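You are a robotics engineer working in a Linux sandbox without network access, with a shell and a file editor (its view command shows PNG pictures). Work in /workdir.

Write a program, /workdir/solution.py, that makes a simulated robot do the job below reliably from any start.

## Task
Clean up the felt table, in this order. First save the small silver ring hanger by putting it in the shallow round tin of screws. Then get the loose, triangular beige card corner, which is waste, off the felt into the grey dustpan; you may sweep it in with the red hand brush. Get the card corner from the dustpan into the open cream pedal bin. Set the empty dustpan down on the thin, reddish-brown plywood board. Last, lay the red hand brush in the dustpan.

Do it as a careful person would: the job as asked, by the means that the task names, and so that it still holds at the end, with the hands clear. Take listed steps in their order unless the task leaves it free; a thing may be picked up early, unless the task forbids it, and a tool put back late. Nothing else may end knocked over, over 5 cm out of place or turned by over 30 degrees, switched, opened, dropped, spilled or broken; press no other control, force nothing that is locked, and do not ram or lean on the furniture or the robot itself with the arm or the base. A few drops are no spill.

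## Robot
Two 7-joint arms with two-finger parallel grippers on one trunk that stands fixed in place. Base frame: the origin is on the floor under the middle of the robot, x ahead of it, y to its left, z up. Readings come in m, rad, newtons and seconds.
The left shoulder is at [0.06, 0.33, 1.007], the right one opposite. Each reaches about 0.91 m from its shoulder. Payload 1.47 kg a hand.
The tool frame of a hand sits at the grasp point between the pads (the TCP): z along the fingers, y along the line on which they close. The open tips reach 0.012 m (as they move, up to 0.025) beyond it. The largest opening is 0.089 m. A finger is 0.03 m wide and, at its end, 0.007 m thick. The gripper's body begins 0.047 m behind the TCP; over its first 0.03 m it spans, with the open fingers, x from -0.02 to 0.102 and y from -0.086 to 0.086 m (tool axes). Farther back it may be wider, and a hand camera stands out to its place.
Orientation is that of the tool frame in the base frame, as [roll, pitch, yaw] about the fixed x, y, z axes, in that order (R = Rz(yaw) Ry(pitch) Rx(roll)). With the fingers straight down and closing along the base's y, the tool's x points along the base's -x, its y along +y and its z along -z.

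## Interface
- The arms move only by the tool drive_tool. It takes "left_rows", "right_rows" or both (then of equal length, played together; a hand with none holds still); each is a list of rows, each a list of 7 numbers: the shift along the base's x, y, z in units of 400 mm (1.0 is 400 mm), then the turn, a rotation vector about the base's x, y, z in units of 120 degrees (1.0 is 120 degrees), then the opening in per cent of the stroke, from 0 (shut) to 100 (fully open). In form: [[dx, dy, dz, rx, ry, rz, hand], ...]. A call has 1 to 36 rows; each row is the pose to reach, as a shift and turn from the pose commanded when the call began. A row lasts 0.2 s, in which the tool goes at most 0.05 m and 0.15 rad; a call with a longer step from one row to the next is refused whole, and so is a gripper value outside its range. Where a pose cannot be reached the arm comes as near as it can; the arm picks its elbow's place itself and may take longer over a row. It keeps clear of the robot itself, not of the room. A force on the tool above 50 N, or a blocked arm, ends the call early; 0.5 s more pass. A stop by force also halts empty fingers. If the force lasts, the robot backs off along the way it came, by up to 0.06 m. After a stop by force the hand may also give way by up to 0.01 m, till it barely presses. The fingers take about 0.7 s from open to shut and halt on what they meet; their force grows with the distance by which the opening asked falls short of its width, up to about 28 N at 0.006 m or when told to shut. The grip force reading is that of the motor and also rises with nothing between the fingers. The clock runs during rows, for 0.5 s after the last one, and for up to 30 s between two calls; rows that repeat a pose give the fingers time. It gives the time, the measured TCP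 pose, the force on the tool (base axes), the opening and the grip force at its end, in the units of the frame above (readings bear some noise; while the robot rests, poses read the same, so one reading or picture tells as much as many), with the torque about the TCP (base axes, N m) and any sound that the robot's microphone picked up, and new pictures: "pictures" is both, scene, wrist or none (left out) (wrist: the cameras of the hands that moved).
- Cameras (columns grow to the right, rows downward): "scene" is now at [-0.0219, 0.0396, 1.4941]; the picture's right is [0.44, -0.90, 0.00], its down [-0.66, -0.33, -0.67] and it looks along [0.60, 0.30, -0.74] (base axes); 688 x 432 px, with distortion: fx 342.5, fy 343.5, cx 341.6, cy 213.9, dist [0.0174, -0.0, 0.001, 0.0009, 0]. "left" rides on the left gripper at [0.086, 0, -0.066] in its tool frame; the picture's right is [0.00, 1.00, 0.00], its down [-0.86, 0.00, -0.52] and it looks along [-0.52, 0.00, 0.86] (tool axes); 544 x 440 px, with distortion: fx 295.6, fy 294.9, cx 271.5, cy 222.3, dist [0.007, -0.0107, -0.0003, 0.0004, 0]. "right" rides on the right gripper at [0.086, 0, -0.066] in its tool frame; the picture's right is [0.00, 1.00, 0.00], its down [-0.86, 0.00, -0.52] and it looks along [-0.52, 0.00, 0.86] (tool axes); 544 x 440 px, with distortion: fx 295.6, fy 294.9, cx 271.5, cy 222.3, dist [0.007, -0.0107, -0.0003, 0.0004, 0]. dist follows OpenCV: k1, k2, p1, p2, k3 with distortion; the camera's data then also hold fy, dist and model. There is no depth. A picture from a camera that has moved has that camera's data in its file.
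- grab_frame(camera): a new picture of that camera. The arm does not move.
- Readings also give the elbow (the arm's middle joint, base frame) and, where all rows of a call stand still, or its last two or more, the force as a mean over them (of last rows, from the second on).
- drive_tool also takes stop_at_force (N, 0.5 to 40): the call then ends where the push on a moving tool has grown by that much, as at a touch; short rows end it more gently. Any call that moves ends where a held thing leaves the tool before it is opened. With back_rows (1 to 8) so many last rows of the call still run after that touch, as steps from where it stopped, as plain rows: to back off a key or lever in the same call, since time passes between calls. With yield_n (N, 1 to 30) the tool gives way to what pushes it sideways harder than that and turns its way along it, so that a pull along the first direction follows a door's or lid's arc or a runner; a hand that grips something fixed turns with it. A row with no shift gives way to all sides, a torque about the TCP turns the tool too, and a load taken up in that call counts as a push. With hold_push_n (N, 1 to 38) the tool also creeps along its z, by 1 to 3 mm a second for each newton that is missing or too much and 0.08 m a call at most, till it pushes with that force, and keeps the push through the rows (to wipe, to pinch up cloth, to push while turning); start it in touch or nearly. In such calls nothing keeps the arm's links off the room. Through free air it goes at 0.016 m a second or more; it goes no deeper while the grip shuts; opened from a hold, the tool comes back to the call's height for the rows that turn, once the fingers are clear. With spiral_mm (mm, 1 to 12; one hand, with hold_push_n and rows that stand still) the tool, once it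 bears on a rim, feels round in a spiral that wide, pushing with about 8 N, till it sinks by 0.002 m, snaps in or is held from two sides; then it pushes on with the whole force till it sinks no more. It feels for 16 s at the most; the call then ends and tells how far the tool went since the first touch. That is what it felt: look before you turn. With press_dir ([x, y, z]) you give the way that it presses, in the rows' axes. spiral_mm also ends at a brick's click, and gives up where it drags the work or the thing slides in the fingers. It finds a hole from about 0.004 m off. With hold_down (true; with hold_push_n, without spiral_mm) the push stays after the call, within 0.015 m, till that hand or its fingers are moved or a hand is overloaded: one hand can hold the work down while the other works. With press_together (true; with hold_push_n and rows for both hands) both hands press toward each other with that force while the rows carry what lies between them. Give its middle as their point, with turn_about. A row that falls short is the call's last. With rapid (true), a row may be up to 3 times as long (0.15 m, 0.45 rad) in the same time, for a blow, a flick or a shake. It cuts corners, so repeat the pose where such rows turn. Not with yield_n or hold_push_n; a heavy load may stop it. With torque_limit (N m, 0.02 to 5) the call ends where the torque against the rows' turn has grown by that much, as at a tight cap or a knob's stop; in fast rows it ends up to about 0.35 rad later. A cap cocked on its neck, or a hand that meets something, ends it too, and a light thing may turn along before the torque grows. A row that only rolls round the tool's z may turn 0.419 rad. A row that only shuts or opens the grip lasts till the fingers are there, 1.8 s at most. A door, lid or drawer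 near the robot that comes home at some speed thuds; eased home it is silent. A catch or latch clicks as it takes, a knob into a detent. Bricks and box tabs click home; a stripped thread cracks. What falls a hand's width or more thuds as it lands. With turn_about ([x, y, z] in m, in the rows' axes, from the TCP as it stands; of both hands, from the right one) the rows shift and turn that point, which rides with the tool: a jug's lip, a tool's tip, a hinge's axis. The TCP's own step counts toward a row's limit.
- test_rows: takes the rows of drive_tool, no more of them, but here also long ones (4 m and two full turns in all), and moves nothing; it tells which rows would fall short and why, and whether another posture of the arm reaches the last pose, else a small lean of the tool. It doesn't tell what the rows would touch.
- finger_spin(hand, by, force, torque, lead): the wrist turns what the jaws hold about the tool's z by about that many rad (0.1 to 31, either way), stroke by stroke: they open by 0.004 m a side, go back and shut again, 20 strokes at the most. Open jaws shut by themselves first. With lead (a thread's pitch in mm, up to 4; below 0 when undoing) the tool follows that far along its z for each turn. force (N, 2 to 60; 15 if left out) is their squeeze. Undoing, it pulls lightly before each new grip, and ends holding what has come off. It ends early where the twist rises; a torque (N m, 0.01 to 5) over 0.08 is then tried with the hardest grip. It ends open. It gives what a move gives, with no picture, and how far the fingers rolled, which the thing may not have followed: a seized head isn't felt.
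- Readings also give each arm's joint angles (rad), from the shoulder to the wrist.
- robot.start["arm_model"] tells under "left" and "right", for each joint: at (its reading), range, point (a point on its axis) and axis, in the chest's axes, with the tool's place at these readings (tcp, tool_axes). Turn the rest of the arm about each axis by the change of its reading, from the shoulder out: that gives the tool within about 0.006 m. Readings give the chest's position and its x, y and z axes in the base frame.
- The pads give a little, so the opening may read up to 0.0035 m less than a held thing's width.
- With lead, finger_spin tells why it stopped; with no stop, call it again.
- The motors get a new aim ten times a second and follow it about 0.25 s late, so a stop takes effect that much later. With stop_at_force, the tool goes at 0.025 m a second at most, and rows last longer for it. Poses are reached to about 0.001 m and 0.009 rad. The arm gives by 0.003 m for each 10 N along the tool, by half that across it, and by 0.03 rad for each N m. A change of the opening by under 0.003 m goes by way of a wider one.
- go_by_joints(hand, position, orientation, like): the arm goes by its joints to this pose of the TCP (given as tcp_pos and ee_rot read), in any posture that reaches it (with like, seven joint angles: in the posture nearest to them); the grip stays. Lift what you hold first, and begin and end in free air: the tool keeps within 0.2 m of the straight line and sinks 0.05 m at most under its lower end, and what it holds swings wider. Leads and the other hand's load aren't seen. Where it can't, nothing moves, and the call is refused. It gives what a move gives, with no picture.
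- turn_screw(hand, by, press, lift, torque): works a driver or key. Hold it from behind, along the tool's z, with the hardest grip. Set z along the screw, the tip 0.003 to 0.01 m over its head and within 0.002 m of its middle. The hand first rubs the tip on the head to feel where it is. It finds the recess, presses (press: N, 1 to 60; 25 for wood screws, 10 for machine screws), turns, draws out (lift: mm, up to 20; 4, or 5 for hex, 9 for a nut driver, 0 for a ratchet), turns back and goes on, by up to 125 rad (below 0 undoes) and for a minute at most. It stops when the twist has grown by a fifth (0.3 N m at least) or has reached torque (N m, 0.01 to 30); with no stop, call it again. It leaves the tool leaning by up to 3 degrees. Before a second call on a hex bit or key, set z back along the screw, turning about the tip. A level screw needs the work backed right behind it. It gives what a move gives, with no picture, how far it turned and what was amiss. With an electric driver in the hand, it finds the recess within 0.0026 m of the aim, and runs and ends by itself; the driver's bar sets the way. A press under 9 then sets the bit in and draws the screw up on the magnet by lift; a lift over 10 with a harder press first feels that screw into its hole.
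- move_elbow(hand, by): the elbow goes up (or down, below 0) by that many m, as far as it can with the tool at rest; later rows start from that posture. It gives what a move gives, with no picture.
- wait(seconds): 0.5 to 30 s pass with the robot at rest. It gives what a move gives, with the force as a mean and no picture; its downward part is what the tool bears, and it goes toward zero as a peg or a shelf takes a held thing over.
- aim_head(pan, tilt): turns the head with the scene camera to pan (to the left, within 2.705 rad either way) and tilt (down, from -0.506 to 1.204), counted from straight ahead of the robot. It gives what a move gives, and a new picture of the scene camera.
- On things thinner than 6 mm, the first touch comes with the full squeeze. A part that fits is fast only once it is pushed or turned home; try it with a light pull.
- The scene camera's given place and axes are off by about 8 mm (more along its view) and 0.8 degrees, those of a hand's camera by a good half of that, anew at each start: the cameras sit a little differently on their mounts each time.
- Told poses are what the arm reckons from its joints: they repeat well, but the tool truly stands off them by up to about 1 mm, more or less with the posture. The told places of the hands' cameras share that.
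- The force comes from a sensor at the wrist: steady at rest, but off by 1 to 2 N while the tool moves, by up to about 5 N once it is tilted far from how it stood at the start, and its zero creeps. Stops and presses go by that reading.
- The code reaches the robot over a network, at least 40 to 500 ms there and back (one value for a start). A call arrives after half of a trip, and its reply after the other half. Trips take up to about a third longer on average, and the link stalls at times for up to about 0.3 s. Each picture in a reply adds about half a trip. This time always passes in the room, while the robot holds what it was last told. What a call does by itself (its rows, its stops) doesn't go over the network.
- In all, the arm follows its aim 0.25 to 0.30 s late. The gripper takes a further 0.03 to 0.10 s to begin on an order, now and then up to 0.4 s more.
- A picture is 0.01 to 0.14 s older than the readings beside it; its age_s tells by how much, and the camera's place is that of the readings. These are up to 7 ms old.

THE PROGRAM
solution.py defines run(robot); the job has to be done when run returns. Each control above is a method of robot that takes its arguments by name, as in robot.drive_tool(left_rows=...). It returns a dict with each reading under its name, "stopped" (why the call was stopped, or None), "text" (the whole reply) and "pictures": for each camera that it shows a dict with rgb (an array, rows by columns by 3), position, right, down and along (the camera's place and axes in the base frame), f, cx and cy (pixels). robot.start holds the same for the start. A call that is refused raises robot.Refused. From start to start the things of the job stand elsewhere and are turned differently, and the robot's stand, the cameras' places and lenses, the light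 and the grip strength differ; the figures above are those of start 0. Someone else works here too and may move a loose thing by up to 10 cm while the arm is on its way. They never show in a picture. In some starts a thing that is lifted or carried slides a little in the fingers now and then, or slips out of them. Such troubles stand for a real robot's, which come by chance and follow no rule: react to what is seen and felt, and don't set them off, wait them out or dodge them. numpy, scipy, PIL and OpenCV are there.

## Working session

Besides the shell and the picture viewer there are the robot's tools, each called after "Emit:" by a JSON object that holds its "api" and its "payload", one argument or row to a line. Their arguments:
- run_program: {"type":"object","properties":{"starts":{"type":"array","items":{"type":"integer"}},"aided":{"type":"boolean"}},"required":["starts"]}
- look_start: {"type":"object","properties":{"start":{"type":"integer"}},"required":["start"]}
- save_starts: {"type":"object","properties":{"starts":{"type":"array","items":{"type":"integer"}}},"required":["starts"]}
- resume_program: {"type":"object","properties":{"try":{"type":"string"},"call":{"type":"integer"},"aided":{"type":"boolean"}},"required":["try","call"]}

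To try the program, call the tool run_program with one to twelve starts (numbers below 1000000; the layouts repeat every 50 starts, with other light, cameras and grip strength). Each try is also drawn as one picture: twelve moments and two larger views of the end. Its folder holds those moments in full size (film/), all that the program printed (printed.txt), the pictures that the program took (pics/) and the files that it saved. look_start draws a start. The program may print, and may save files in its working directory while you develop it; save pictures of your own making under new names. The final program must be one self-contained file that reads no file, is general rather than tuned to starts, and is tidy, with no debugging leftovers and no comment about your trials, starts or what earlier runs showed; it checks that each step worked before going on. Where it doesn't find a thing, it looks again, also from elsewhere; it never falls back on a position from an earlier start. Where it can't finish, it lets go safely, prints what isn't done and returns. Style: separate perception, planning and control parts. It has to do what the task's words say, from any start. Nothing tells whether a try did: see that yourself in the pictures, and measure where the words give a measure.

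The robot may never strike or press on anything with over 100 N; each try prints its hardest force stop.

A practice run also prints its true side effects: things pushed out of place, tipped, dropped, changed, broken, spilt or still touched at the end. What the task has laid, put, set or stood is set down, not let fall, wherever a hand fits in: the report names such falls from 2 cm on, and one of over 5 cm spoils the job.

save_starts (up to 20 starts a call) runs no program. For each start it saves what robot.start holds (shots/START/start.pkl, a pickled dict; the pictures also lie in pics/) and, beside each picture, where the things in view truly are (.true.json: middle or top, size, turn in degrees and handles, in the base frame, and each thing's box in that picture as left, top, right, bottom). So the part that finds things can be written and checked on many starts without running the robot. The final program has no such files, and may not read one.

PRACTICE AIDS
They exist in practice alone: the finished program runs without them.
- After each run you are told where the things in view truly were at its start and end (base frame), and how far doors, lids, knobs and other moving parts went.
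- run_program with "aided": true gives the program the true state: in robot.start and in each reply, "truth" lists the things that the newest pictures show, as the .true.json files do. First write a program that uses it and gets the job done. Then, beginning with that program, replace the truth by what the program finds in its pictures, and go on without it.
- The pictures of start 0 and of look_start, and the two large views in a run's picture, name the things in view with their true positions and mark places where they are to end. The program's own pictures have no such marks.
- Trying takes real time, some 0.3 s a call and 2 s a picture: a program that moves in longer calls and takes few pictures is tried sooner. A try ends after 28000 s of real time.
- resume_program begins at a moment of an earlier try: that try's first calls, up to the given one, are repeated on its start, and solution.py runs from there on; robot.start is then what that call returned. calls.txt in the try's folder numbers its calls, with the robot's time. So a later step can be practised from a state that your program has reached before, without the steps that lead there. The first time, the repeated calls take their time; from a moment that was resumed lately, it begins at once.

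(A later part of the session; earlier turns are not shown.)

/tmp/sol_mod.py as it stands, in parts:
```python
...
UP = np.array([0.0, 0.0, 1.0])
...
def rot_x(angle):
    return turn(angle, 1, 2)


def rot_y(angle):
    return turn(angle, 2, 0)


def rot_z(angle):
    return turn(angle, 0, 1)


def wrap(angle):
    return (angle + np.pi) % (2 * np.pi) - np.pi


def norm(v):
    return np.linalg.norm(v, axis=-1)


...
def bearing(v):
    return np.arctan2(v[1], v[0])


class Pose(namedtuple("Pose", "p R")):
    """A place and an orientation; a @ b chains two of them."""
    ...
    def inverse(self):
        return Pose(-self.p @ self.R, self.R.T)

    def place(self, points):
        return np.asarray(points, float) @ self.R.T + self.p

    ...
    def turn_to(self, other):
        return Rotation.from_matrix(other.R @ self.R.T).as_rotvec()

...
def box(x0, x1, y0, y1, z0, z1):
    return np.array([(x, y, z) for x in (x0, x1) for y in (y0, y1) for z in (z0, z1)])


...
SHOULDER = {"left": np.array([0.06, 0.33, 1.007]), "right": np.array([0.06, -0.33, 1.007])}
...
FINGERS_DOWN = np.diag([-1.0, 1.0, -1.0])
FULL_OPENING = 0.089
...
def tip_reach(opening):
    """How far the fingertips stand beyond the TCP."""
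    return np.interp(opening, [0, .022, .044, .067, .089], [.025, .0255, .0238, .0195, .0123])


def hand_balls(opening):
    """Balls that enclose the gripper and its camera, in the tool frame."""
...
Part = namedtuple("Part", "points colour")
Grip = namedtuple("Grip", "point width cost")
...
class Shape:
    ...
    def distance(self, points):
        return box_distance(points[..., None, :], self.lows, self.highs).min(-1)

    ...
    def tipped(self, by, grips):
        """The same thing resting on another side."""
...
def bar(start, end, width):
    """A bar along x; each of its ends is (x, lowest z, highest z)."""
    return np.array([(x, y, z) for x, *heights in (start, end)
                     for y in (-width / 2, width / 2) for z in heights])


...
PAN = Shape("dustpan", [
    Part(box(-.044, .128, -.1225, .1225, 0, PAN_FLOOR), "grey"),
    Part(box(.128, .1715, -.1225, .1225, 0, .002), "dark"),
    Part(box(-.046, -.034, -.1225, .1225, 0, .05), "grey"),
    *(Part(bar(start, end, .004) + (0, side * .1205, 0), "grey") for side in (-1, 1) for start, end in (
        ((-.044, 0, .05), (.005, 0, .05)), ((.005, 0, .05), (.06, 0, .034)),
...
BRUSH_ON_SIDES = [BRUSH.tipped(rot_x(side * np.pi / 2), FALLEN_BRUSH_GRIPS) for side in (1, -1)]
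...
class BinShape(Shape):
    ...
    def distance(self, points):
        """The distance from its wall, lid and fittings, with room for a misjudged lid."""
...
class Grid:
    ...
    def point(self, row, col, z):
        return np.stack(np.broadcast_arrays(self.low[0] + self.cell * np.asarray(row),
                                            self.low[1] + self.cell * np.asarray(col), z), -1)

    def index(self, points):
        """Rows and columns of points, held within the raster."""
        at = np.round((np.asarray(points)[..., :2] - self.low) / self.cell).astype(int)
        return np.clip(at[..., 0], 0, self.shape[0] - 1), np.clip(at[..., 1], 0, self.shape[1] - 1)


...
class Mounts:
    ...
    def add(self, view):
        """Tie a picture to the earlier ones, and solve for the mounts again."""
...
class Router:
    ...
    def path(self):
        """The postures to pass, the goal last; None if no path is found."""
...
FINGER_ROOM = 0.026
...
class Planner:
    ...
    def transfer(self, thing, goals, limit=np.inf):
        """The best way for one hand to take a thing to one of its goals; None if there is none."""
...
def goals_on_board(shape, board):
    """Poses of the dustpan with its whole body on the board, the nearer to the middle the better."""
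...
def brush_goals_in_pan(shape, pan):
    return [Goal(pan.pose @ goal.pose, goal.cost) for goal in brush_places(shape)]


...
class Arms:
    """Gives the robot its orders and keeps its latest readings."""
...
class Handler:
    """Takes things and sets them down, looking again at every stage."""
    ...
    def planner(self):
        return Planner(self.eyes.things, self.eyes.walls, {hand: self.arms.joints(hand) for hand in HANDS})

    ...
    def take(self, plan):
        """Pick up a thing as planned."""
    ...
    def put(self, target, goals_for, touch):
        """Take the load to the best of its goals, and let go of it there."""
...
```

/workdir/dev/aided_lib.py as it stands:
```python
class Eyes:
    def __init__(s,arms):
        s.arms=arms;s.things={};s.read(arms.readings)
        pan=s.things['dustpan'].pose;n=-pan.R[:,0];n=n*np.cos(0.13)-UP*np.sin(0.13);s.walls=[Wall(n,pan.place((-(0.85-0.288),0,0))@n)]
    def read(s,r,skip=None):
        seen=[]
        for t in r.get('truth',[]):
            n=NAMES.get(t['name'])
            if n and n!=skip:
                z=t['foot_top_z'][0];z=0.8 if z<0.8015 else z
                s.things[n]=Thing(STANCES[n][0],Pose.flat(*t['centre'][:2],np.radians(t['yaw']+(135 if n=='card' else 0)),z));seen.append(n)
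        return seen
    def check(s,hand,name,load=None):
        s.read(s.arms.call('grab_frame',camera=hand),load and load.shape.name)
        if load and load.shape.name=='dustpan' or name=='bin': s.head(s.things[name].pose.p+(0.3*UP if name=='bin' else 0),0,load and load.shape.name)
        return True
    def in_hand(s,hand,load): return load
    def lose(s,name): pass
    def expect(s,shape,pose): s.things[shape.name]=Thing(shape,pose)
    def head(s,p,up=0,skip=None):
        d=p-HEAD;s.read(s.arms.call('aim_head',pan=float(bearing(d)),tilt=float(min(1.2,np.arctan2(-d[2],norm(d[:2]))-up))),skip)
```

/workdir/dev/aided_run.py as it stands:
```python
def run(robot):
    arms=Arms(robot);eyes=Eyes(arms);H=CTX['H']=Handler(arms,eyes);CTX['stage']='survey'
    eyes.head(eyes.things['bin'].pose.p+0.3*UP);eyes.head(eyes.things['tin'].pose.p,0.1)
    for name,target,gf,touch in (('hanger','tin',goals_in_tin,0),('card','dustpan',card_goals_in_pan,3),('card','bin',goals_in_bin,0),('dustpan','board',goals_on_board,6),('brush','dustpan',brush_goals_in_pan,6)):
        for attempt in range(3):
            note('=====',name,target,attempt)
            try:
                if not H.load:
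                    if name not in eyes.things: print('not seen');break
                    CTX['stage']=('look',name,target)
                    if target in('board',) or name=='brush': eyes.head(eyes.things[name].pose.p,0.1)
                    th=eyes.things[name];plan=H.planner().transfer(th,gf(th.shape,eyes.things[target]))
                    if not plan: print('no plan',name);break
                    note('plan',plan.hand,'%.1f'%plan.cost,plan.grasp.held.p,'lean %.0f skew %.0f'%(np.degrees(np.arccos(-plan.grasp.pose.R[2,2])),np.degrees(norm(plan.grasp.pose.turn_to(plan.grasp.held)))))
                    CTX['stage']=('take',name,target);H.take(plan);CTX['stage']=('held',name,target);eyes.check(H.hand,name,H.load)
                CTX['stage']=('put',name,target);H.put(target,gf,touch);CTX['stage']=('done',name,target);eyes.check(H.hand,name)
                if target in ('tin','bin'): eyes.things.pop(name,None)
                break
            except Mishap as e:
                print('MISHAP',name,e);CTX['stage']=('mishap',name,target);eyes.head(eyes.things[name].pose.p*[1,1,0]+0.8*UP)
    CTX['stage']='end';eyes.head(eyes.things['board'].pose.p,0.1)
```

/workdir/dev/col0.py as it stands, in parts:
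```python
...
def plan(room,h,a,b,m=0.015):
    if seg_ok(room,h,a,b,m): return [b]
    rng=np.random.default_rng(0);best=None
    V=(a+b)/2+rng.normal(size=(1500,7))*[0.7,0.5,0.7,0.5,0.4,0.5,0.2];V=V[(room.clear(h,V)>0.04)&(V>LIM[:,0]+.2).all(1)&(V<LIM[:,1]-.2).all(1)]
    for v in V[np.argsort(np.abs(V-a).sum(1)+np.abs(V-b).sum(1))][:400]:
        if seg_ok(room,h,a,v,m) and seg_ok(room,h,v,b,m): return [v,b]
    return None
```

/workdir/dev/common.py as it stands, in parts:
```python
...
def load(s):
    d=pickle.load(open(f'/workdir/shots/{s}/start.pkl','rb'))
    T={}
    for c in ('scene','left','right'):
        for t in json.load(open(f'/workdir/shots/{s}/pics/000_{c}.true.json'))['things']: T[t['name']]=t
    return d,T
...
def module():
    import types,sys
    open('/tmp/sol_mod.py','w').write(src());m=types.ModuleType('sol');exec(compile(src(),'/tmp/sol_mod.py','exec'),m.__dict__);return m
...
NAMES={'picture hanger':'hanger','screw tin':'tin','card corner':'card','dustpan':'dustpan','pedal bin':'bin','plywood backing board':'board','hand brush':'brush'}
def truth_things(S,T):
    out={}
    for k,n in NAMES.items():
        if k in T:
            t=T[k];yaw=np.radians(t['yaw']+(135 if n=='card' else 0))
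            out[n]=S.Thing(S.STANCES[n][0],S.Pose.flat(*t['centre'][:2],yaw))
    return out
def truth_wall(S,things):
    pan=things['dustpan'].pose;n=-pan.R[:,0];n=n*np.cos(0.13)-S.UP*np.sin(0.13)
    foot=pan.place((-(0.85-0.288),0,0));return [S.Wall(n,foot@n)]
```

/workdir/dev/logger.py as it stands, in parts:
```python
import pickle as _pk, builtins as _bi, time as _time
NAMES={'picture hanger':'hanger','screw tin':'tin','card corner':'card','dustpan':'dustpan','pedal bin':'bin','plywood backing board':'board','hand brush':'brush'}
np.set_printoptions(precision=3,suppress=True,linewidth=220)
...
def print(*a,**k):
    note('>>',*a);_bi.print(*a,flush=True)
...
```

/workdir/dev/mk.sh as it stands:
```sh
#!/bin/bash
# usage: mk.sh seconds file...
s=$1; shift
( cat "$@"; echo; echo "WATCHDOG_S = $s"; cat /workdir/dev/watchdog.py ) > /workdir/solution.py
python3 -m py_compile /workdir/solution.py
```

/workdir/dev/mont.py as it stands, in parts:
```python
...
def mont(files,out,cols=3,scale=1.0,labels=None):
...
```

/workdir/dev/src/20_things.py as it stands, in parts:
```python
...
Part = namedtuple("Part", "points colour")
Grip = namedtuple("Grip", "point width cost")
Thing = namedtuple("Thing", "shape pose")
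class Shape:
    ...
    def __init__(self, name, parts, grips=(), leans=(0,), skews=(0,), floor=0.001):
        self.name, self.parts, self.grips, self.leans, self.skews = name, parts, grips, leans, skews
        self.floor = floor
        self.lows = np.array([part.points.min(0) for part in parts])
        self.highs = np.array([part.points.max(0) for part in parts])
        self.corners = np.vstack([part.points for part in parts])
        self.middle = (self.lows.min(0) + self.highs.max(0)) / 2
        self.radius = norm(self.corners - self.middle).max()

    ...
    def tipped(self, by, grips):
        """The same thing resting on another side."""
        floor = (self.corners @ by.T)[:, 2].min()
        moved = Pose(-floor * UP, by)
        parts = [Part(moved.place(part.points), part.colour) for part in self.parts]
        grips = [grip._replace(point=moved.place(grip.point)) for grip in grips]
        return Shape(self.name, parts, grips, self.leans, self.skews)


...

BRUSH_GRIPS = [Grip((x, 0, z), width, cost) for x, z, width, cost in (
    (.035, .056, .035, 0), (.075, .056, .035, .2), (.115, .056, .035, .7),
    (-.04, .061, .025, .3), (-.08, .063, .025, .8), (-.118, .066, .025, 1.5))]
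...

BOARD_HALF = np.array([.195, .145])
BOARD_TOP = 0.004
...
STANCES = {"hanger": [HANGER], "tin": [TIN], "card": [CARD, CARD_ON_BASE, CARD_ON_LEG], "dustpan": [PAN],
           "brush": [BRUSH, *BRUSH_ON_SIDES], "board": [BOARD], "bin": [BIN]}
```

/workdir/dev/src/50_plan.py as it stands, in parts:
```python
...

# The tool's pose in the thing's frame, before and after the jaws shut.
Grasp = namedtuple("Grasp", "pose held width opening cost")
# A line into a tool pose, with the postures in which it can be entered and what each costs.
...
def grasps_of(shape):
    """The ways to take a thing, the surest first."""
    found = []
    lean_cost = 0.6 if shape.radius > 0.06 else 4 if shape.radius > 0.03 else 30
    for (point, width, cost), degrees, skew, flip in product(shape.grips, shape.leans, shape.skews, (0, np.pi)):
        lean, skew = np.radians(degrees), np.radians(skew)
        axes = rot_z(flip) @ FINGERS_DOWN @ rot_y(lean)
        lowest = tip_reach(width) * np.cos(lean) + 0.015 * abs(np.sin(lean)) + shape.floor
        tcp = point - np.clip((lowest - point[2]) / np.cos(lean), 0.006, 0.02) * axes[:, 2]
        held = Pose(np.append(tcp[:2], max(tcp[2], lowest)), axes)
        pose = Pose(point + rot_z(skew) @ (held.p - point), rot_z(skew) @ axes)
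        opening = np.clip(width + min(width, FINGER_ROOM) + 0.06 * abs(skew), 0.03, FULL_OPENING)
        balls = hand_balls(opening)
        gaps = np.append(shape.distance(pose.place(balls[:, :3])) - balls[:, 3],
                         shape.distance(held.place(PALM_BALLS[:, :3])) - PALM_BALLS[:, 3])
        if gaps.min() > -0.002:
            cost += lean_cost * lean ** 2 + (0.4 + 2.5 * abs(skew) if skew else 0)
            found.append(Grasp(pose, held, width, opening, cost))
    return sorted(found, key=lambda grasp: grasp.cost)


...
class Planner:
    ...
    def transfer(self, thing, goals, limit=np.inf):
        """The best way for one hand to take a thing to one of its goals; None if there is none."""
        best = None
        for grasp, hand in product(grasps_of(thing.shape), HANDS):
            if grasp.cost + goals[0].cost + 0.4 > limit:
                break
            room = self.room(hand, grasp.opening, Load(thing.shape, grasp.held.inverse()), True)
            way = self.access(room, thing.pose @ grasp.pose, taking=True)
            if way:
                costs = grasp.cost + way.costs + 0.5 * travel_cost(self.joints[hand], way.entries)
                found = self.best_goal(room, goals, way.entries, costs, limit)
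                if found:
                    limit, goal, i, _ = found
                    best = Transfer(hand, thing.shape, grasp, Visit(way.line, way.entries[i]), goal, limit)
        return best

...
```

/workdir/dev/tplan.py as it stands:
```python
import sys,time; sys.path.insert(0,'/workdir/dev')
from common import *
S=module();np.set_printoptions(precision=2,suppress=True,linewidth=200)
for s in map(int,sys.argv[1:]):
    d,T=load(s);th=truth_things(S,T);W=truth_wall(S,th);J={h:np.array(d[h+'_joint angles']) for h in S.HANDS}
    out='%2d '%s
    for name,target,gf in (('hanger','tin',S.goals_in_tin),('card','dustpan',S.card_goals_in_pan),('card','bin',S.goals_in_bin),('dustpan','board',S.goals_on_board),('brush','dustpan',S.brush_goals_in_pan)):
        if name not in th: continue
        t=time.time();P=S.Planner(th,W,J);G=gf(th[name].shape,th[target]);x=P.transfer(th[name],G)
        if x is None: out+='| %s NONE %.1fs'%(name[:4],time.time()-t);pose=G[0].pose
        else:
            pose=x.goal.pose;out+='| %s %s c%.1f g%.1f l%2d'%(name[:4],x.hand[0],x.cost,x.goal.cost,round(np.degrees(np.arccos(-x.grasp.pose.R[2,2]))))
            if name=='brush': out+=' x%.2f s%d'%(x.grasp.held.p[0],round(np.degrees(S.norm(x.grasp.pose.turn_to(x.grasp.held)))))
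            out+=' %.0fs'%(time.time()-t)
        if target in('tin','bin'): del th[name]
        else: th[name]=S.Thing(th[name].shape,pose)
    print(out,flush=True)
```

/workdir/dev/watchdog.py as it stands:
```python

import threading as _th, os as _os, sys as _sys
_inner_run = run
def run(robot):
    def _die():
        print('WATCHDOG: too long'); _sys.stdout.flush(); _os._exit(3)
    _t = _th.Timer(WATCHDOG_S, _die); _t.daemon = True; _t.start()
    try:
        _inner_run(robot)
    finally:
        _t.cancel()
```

```bash
cd /workdir && cat > dev/logs.py <<'EOF'
import sys,time; sys.path.insert(0,'/workdir/dev')
from common import *; from mont import mont
def entries(run):
    "logged pictures of a run, each with its picture dict"
    L=pickle.load(open(f'/workdir/runs/{run}/pics.pkl','rb'));files=sorted(glob.glob(f'/workdir/runs/{run}/pics/*.json'));meta=[(f,json.load(open(f))) for f in files];out=[];used=set()
    for e in L:
        c=[f for f,m in meta if f not in used and f.endswith(e['camera']+'.json') and np.abs(np.array(m['position'])-e['position']).max()<3e-4 and np.abs(np.array(m['along'])-e['along']).max()<1e-3]
        if c:
            f=min(c,key=lambda f:abs(int(os.path.basename(f).split('_')[0])-e['n']));used.add(f);e['file']=f[:-5]+'.png';e['T']={NAMES.get(t['name'],t['name']):t for t in e['truth'] or []};out.append(e)
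    return out
if __name__=='__main__':
    fs=[];lab=[]
    kind,name=sys.argv[1:3]
    for run in sys.argv[5:]:
        for e in entries(run):
            if e['stage'] and e['stage'][0] in kind.split(',') and e['stage'][1]==name: fs.append(e['file']);lab.append(run[9:]+' '+os.path.basename(e['file'])[:-4]+' '+e['stage'][0])
    mont(fs,'/workdir/view/a.png',int(sys.argv[3]),float(sys.argv[4]),lab);print(len(fs))
EOF
python3 dev/logs.py take,held,done brush 4 0.7 013_start8 013_start16 013_start22
```

```text
16
```

View /workdir/view/a.png

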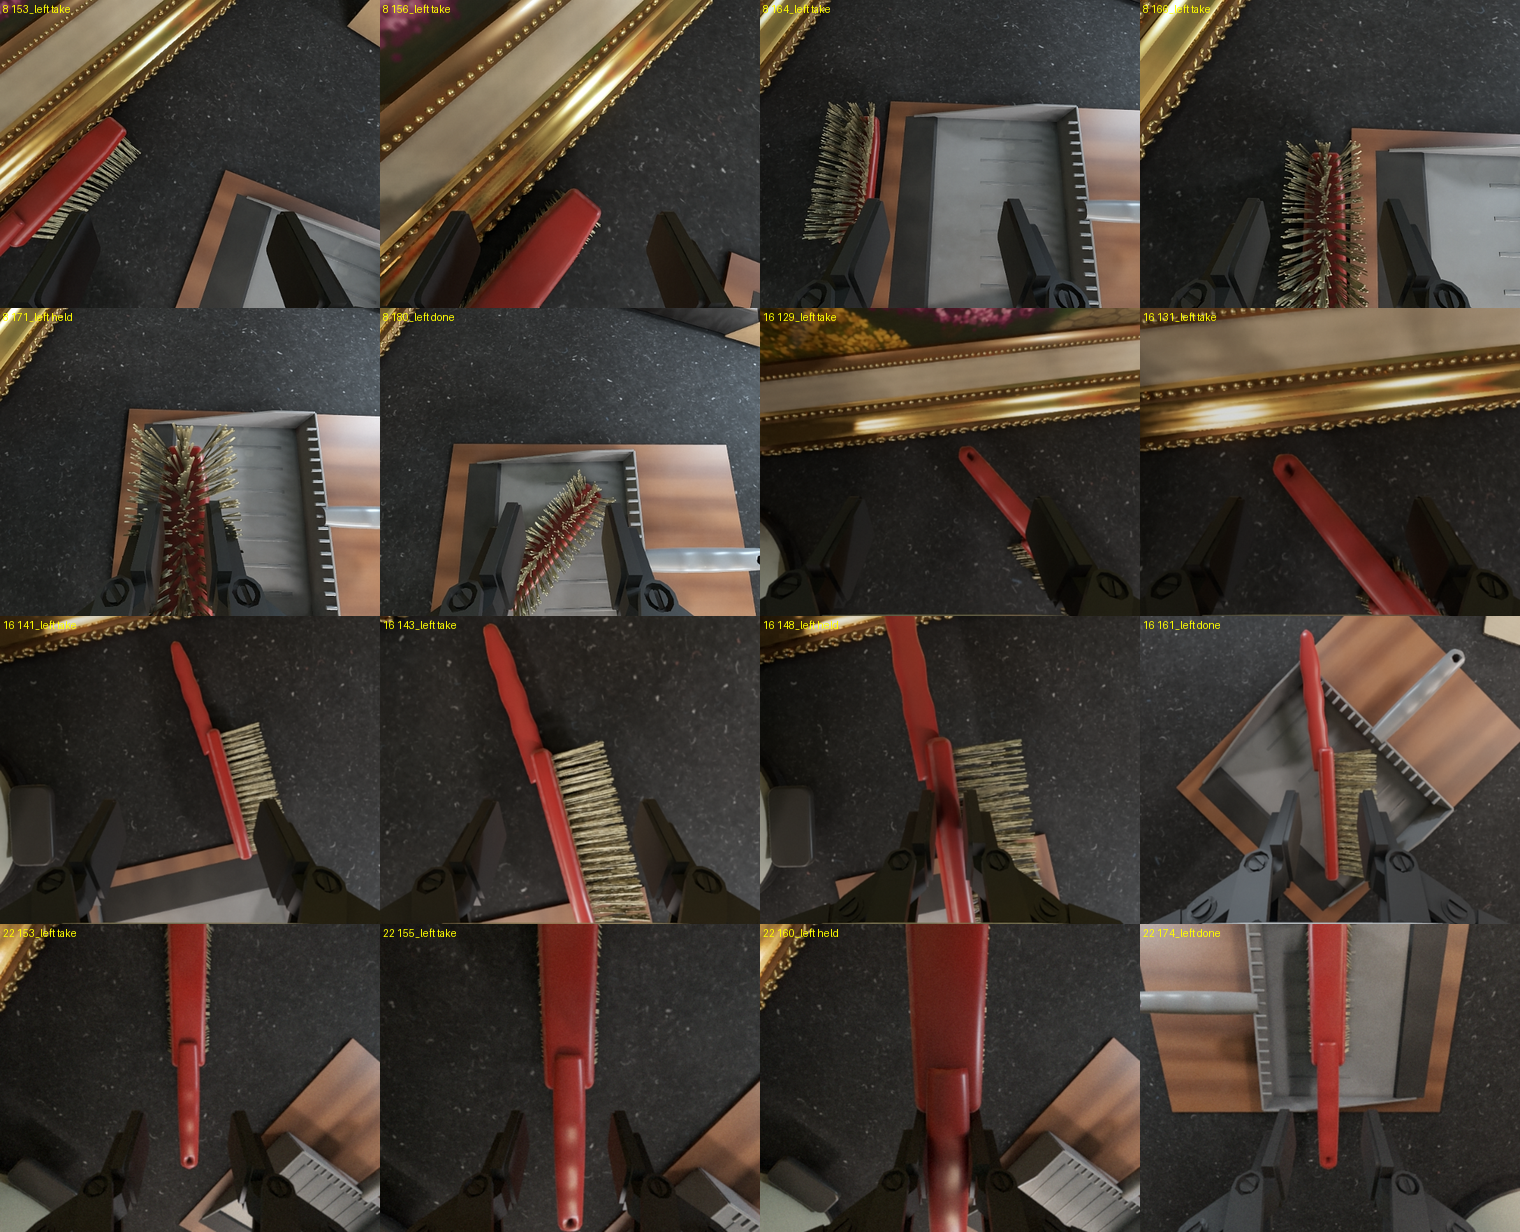

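```bash
cd /workdir && cat > dev/ed.py <<'EOF'
def sub(f,a,b):
    f=f if '/' in f else '/workdir/dev/src/'+[x for x in sorted(__import__('os').listdir('/workdir/dev/src')) if x.startswith(f)][0]
    s=open(f).read();assert s.count(a)==1,(f,s.count(a),a);open(f,'w').write(s.replace(a,b))
def between(f,a,b,new):
    "replace from the start of a up to (not including) b; b None: to the end"
    f=f if '/' in f else '/workdir/dev/src/'+[x for x in sorted(__import__('os').listdir('/workdir/dev/src')) if x.startswith(f)][0]
    s=open(f).read();assert s.count(a)==1,(f,s.count(a),a);i=s.index(a);j=len(s) if b is None else s.index(b,i+1);open(f,'w').write(s[:i]+new+s[j:])
EOF
cd dev && python3 - <<'EOF'
from ed import *
between('20','Grip = namedtuple','        self.lows','''Grip = namedtuple("Grip", "point width cost rolls", defaults=[(0,)])
Thing = namedtuple("Thing", "shape pose")


class Shape:
    """A thing as it rests on a level surface: its convex parts and the places to take it by.

    At a grip the jaws shut along the thing's y, or rolled about its x by one of the grip's rolls.
    The fingers may lean along its x by any of the leans. Rolls and leans are given in degrees.
    The fingertips stay above the floor, a height in the thing's frame.
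    """

    def __init__(self, name, parts, grips=(), leans=(0,), floor=0.001):
        self.name, self.parts, self.grips, self.leans, self.floor = name, parts, grips, leans, floor
''')
sub('20','self.leans, self.skews)','self.leans)')
between('20','BRUSH_GRIPS = ','BOARD_HALF','''ANY_ROLL = (0, 15, -15, 30, -30, 45, -45, 60, -60)
HANDLE_GRIPS = [Grip((x, 0, z), .023, cost, ANY_ROLL) for x, z, cost in (
    (-.04, .061, .3), (-.08, .063, .9), (-.118, .066, 1.8))]


def head_grips(z, width):
    return [Grip((x, 0, z), width, cost) for x, cost in ((.035, 0), (.075, .2), (.115, .7))]


BRUSH = Shape("brush", [
    Part(box(-.02, .138, -.017, .017, .046, .063), "red"),
    Part(bar((.005, .049, .069), (-.142, .057, .077), .023), "red"),
    Part(box(-.012, .14, -.018, .018, 0, .046), "bristle"),
], head_grips(.056, .035) + HANDLE_GRIPS, leans=(0, 15, -15, 30, -30, 45, 58, 70))
FALLEN_BRUSHES = [
    *(BRUSH.tipped(rot_x(side * np.pi / 2), head_grips(.0315, .06) + HANDLE_GRIPS) for side in (1, -1)),
    BRUSH.tipped(rot_x(np.pi) @ rot_y(-0.05), head_grips(.035, .03) + HANDLE_GRIPS)]

''')
sub('20','[BRUSH, *BRUSH_ON_SIDES]','[BRUSH, *FALLEN_BRUSHES]')
sub('50','''# The tool's pose in the thing's frame, before and after the jaws shut.
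Grasp = namedtuple("Grasp", "pose held width opening cost")''','''# The tool's pose in the thing's frame.
Grasp = namedtuple("Grasp", "pose width opening cost")''')
between('50','    for (point, width, cost), degrees','    return sorted(found','''    for point, width, cost, rolls in shape.grips:
        opening = np.clip(width + min(width, FINGER_ROOM), 0.03, FULL_OPENING)
        balls, tips = hand_balls(opening), box(-.015, .015, -opening / 2, opening / 2, 0, tip_reach(width))
        for lean, roll, flip in product(np.radians(shape.leans), np.radians(rolls), (0, np.pi)):
            axes = rot_x(roll) @ rot_z(flip) @ FINGERS_DOWN @ rot_y(lean)
            lowest = shape.floor - (tips @ axes[2]).min()
            tcp = point - np.clip((point[2] - lowest) / axes[2, 2], 0.006, 0.02) * axes[:, 2]
            pose = Pose(np.append(tcp[:2], max(tcp[2], lowest)), axes)
            if (shape.distance(pose.place(balls[:, :3])) - balls[:, 3]).min() > -0.002:
                extra = lean_cost * lean ** 2 + (0.4 + 1.5 * abs(roll) if roll else 0)
                found.append(Grasp(pose, width, opening, cost + extra))
''')
sub('50','grasp.held.inverse()','grasp.pose.inverse()')
sub('60','grasp.held.inverse()','grasp.pose.inverse()')
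sub('/workdir/dev/tplan.py',"(x.grasp.held.p[0],round(np.degrees(S.norm(x.grasp.pose.turn_to(x.grasp.held)))))","(x.grasp.pose.p[0],round(np.degrees(np.arcsin(x.grasp.pose.R[2,1]))))")
sub('/workdir/dev/aided_run.py',"plan.grasp.held.p,'lean %.0f skew %.0f'%(np.degrees(np.arccos(-plan.grasp.pose.R[2,2])),np.degrees(norm(plan.grasp.pose.turn_to(plan.grasp.held))))","plan.grasp.pose.p,'lean %.0f roll %.0f'%(np.degrees(np.arccos(-plan.grasp.pose.R[2,2])),np.degrees(np.arcsin(plan.grasp.pose.R[2,1])))")
EOF
cd ..; (OMP_NUM_THREADS=1 timeout 500 python3 dev/tplan.py $(seq 0 19) > /tmp/p1.txt &  OMP_NUM_THREADS=1 timeout 500 python3 dev/tplan.py $(seq 20 39) > /tmp/p2.txt; wait); cat /tmp/p1.txt /tmp/p2.txt | awk -F'|' '{print $1,$6}' | grep -v " s0 "
```

```text
Traceback (most recent call last):
  File "<stdin>", line 18, in <module>
  File "/workdir/dev/ed.py", line 7, in between
    s=open(f).read();assert s.count(a)==1,(f,s.count(a),a);i=s.index(a);j=len(s) if b is None else s.index(b,i+1);open(f,'w').write(s[:i]+new+s[j:])
                            ^^^^^^^^^^^^^
AssertionError: ('/workdir/dev/src/20_things.py', 2, 'BRUSH_GRIPS = ')
Traceback (most recent call last):
  File "/workdir/dev/tplan.py", line 3, in <module>
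    S=module();np.set_printoptions(precision=2,suppress=True,linewidth=200)
  File "/workdir/dev/common.py", line 41, in module
    open('/tmp/sol_mod.py','w').write(src());m=types.ModuleType('sol');exec(compile(src(),'/tmp/sol_mod.py','exec'),m.__dict__);return m
                                                                       ~~~~^^^^^^^^^^^^^^^^^^^^^^^^^^^^^^^^^^^^^^^^^^^^^^^^^^^^
  File "/tmp/sol_mod.py", line 370, in <module>
    BRUSH = Shape("brush", [
TypeError: Shape.__init__() got an unexpected keyword argument 'skews'
Traceback (most recent call last):
  File "/workdir/dev/tplan.py", line 3, in <module>
    S=module();np.set_printoptions(precision=2,suppress=True,linewidth=200)
  File "/workdir/dev/common.py", line 41, in module
    open('/tmp/sol_mod.py','w').write(src());m=types.ModuleType('sol');exec(compile(src(),'/tmp/sol_mod.py','exec'),m.__dict__);return m
                                                                       ~~~~^^^^^^^^^^^^^^^^^^^^^^^^^^^^^^^^^^^^^^^^^^^^^^^^^^^^
  File "/tmp/sol_mod.py", line 370, in <module>
    BRUSH = Shape("brush", [
TypeError: Shape.__init__() got an unexpected keyword argument 'skews'
```

```bash
cd /workdir/dev && python3 - <<'EOF'
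from ed import *
between('20','BRUSH_GRIPS = [Grip((x, 0, z), width, cost) for x, z, width, cost in (\n    (.035','BOARD_HALF','''ANY_ROLL = (0, 15, -15, 30, -30, 45, -45, 60, -60)
HANDLE_GRIPS = [Grip((x, 0, z), .023, cost, ANY_ROLL) for x, z, cost in (
    (-.04, .061, .3), (-.08, .063, .9), (-.118, .066, 1.8))]


def head_grips(z, width):
    return [Grip((x, 0, z), width, cost) for x, cost in ((.035, 0), (.075, .2), (.115, .7))]


BRUSH = Shape("brush", [
    Part(box(-.02, .138, -.017, .017, .046, .063), "red"),
    Part(bar((.005, .049, .069), (-.142, .057, .077), .023), "red"),
    Part(box(-.012, .14, -.018, .018, 0, .046), "bristle"),
], head_grips(.056, .035) + HANDLE_GRIPS, leans=(0, 15, -15, 30, -30, 45, 58, 70))
FALLEN_BRUSHES = [
    *(BRUSH.tipped(rot_x(side * np.pi / 2), head_grips(.0315, .06) + HANDLE_GRIPS) for side in (1, -1)),
    BRUSH.tipped(rot_x(np.pi) @ rot_y(-0.05), head_grips(.035, .03) + HANDLE_GRIPS)]

''')
sub('20','[BRUSH, *BRUSH_ON_SIDES]','[BRUSH, *FALLEN_BRUSHES]')
sub('50','''# The tool's pose in the thing's frame, before and after the jaws shut.
Grasp = namedtuple("Grasp", "pose held width opening cost")''','''# The tool's pose in the thing's frame.
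Grasp = namedtuple("Grasp", "pose width opening cost")''')
between('50','    for (point, width, cost), degrees','    return sorted(found','''    for point, width, cost, rolls in shape.grips:
        opening = np.clip(width + min(width, FINGER_ROOM), 0.03, FULL_OPENING)
        balls, tips = hand_balls(opening), box(-.015, .015, -opening / 2, opening / 2, 0, tip_reach(width))
        for lean, roll, flip in product(np.radians(shape.leans), np.radians(rolls), (0, np.pi)):
            axes = rot_x(roll) @ rot_z(flip) @ FINGERS_DOWN @ rot_y(lean)
            lowest = shape.floor - (tips @ axes[2]).min()
            tcp = point - np.clip((point[2] - lowest) / axes[2, 2], 0.006, 0.02) * axes[:, 2]
            pose = Pose(np.append(tcp[:2], max(tcp[2], lowest)), axes)
            if (shape.distance(pose.place(balls[:, :3])) - balls[:, 3]).min() > -0.002:
                extra = lean_cost * lean ** 2 + (0.4 + 1.5 * abs(roll) if roll else 0)
                found.append(Grasp(pose, width, opening, cost + extra))
''')
sub('50','grasp.held.inverse()','grasp.pose.inverse()')
sub('60','grasp.held.inverse()','grasp.pose.inverse()')
sub('/workdir/dev/tplan.py',"(x.grasp.held.p[0],round(np.degrees(S.norm(x.grasp.pose.turn_to(x.grasp.held)))))","(x.grasp.pose.p[0],round(np.degrees(np.arcsin(x.grasp.pose.R[2,1]))))")
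sub('/workdir/dev/aided_run.py',"plan.grasp.held.p,'lean %.0f skew %.0f'%(np.degrees(np.arccos(-plan.grasp.pose.R[2,2])),np.degrees(norm(plan.grasp.pose.turn_to(plan.grasp.held))))","plan.grasp.pose.p,'lean %.0f roll %.0f'%(np.degrees(np.arccos(-plan.grasp.pose.R[2,2])),np.degrees(np.arcsin(plan.grasp.pose.R[2,1])))")
EOF
cd ..; (OMP_NUM_THREADS=1 timeout 500 python3 dev/tplan.py $(seq 0 19) > /tmp/p1.txt &  OMP_NUM_THREADS=1 timeout 500 python3 dev/tplan.py $(seq 20 39) > /tmp/p2.txt; wait); cat /tmp/p1.txt /tmp/p2.txt | awk -F'|' '{print $1,$6}' | grep -v " s0 "
```

```text
 0   brus NONE 0.2s
 2   brus l c5.6 g0.5 l69 x-0.04 s-60 1s
 8   brus l c4.0 g0.9 l61 x-0.04 s-60 1s
 9  
11   brus l c2.3 g0.5 l15 x-0.04 s-15 1s
13   brus l c2.2 g0.5 l21 x-0.04 s-15 2s
16   brus l c2.9 g0.5 l33 x-0.04 s-30 1s
17   brus NONE 0.1s
18  
23   brus l c3.0 g0.6 l33 x-0.04 s-30 1s
26   brus l c3.5 g0.3 l47 x-0.04 s45 2s
27   brus l c3.3 g0.6 l47 x-0.04 s-45 1s
31  
32   brus NONE 0.1s
33   brus l c2.1 g0.3 l21 x-0.04 s-15 1s
35   brus l c3.6 g0.6 l61 x-0.04 s-60 1s
38   brus NONE 0.1s
```

```bash
cd /workdir && cat > /tmp/t.py <<'EOF'
import sys; sys.path.insert(0,'/workdir/dev')
from common import *; from topview import top; from mont import mont
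S=module();ims=[];ss=(0,2,8,17,32,38)
for s in ss:
    d,T=load(s);th=truth_things(S,T);b=th['brush'].pose;sh=S.SHOULDER['left']
    P=b.place([(x,0,.06) for x in (.115,.035,-.04,-.118)]);print(s,S.norm(P-sh).round(3),'angle of head dir to radial %.0f'%np.degrees(S.wrap(b.yaw-S.bearing(b.p-sh))))
    ims.append(top(S,th,truth_wall(S,th),lo=(-0.05,0),hi=(1.15,1.05)))
mont(ims,'view/a.png',3,1,ss)
EOF
python3 /tmp/t.py
```

```text
0 [0.853 0.911 0.968 1.029] angle of head dir to radial 140
2 [0.721 0.798 0.87  0.946] angle of head dir to radial 169
8 [0.824 0.751 0.684 0.616] angle of head dir to radial -24
17 [0.861 0.915 0.969 1.028] angle of head dir to radial 137
32 [0.815 0.874 0.933 0.996] angle of head dir to radial 142
38 [0.857 0.931 1.002 1.076] angle of head dir to radial 163
```

View /workdir/view/a.png

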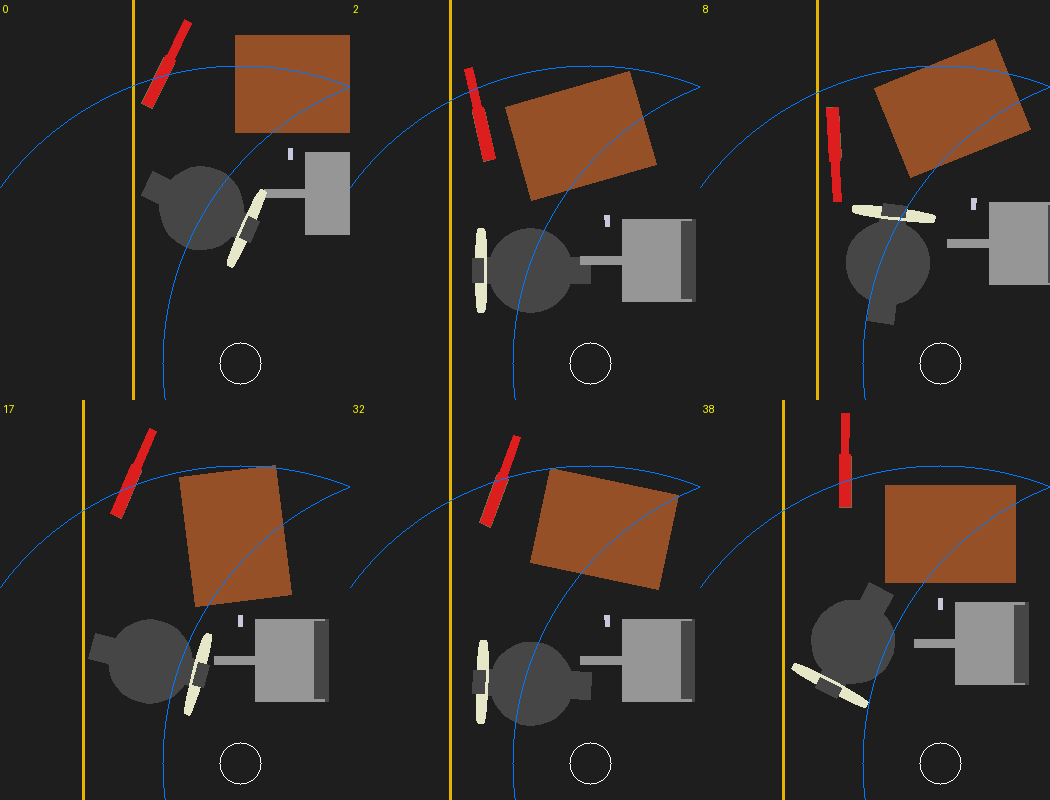

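```bash
cd /workdir/dev && python3 - <<'EOF'
from ed import *
sub('20','''def head_grips(z, width):
    return [Grip((x, 0, z), width, cost) for x, cost in ((.035, 0), (.075, .2), (.115, .7))]''','''def head_grips(z, width, rolls=(0,)):
    return [Grip((x, 0, z), width, cost, rolls) for x, cost in ((.035, 0), (.075, .2), (.115, .7))]''')
sub('20','head_grips(.056, .035)','head_grips(.056, .035, ANY_ROLL)')
sub('50','''        opening = np.clip(width + min(width, FINGER_ROOM), 0.03, FULL_OPENING)
        balls, tips = hand_balls(opening), box(-.015, .015, -opening / 2, opening / 2, 0, tip_reach(width))
        for lean, roll, flip in product(np.radians(shape.leans), np.radians(rolls), (0, np.pi)):
''','''        for lean, roll, flip in product(np.radians(shape.leans), np.radians(rolls), (0, np.pi)):
            opening = np.clip(width + min(width, FINGER_ROOM) + 0.02 * abs(roll), 0.03, FULL_OPENING)
            balls, tips = hand_balls(opening), box(-.015, .015, -opening / 2, opening / 2, 0, tip_reach(width))
''')
EOF
cd ..; OMP_NUM_THREADS=1 timeout 500 python3 dev/tplan.py 0 2 8 17 32 38 35 26 27 16 23 11 13| awk -F'|' '{print $1,$6}'
```

```text
 0   brus NONE 0.4s
 2   brus l c2.8 g0.5 l33 x0.08 s-30 2s
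 8   brus l c3.9 g0.9 l47 x0.07 s-45 2s
17   brus l c3.7 g0.3 l52 x0.08 s-45 1s
32   brus l c3.2 g0.5 l52 x0.08 s-45 1s
38   brus l c3.6 g0.5 l59 x0.08 s-15 1s
35   brus l c3.6 g0.6 l61 x-0.04 s-60 1s
26   brus l c3.1 g0.6 l45 x0.04 s45 3s
27   brus l c2.9 g0.7 l45 x0.04 s-45 1s
16   brus l c2.7 g0.6 l30 x0.07 s-30 3s
23   brus l c2.7 g0.5 l30 x0.07 s-30 2s
11   brus l c2.2 g0.5 l33 x0.03 s-30 1s
13   brus l c1.9 g0.5 l15 x0.04 s-15 2s
```

```bash
cd /workdir && cat > dev/exp10.py <<'EOF'
def run(robot):
    arms=Arms(robot);eyes=Eyes(arms);H=CTX['H']=Handler(arms,eyes);CTX['stage']='survey'
    eyes.head(eyes.things['bin'].pose.p+0.3*UP)
    def tru():
        t=[t for t in arms.readings['truth'] if t['name']=='hand brush'];return (t[0]['tilt'],t[0]['yaw'],t[0]['centre']) if t else None
    th=eyes.things['brush'];pan=Thing(PAN,goals_on_board(PAN,eyes.things['board'])[0].pose)
    name,target='brush','dustpan'
    try:
        plan=H.planner().transfer(th,brush_goals_in_pan(th.shape,eyes.things['dustpan']))
        print('plan',plan.hand,'%.1f'%plan.cost,plan.grasp.pose.p,'lean %.0f roll %.0f'%(np.degrees(np.arccos(-plan.grasp.pose.R[2,2])),np.degrees(np.arcsin(plan.grasp.pose.R[2,1]))))
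        CTX['stage']=('take',name,target);H.take(plan);CTX['stage']=('held',name,target);eyes.check(H.hand,name,H.load);print('held w%.4f'%H.held_width,tru())
        CTX['stage']=('put',name,target);H.put(target,brush_goals_in_pan,6);CTX['stage']=('done',name,target);eyes.check(H.hand,name);print('done',tru())
    except Mishap as e: print('MISHAP',e,tru())
    CTX['stage']='end';eyes.head(eyes.things['board'].pose.p,0.1)
EOF
dev/mk.sh 1200 dev/src/{00_head,10_arm,20_things,50_plan,55_goals,60_control}.py dev/logger.py dev/aided_lib.py dev/exp10.py
```

```text
(no output)
```

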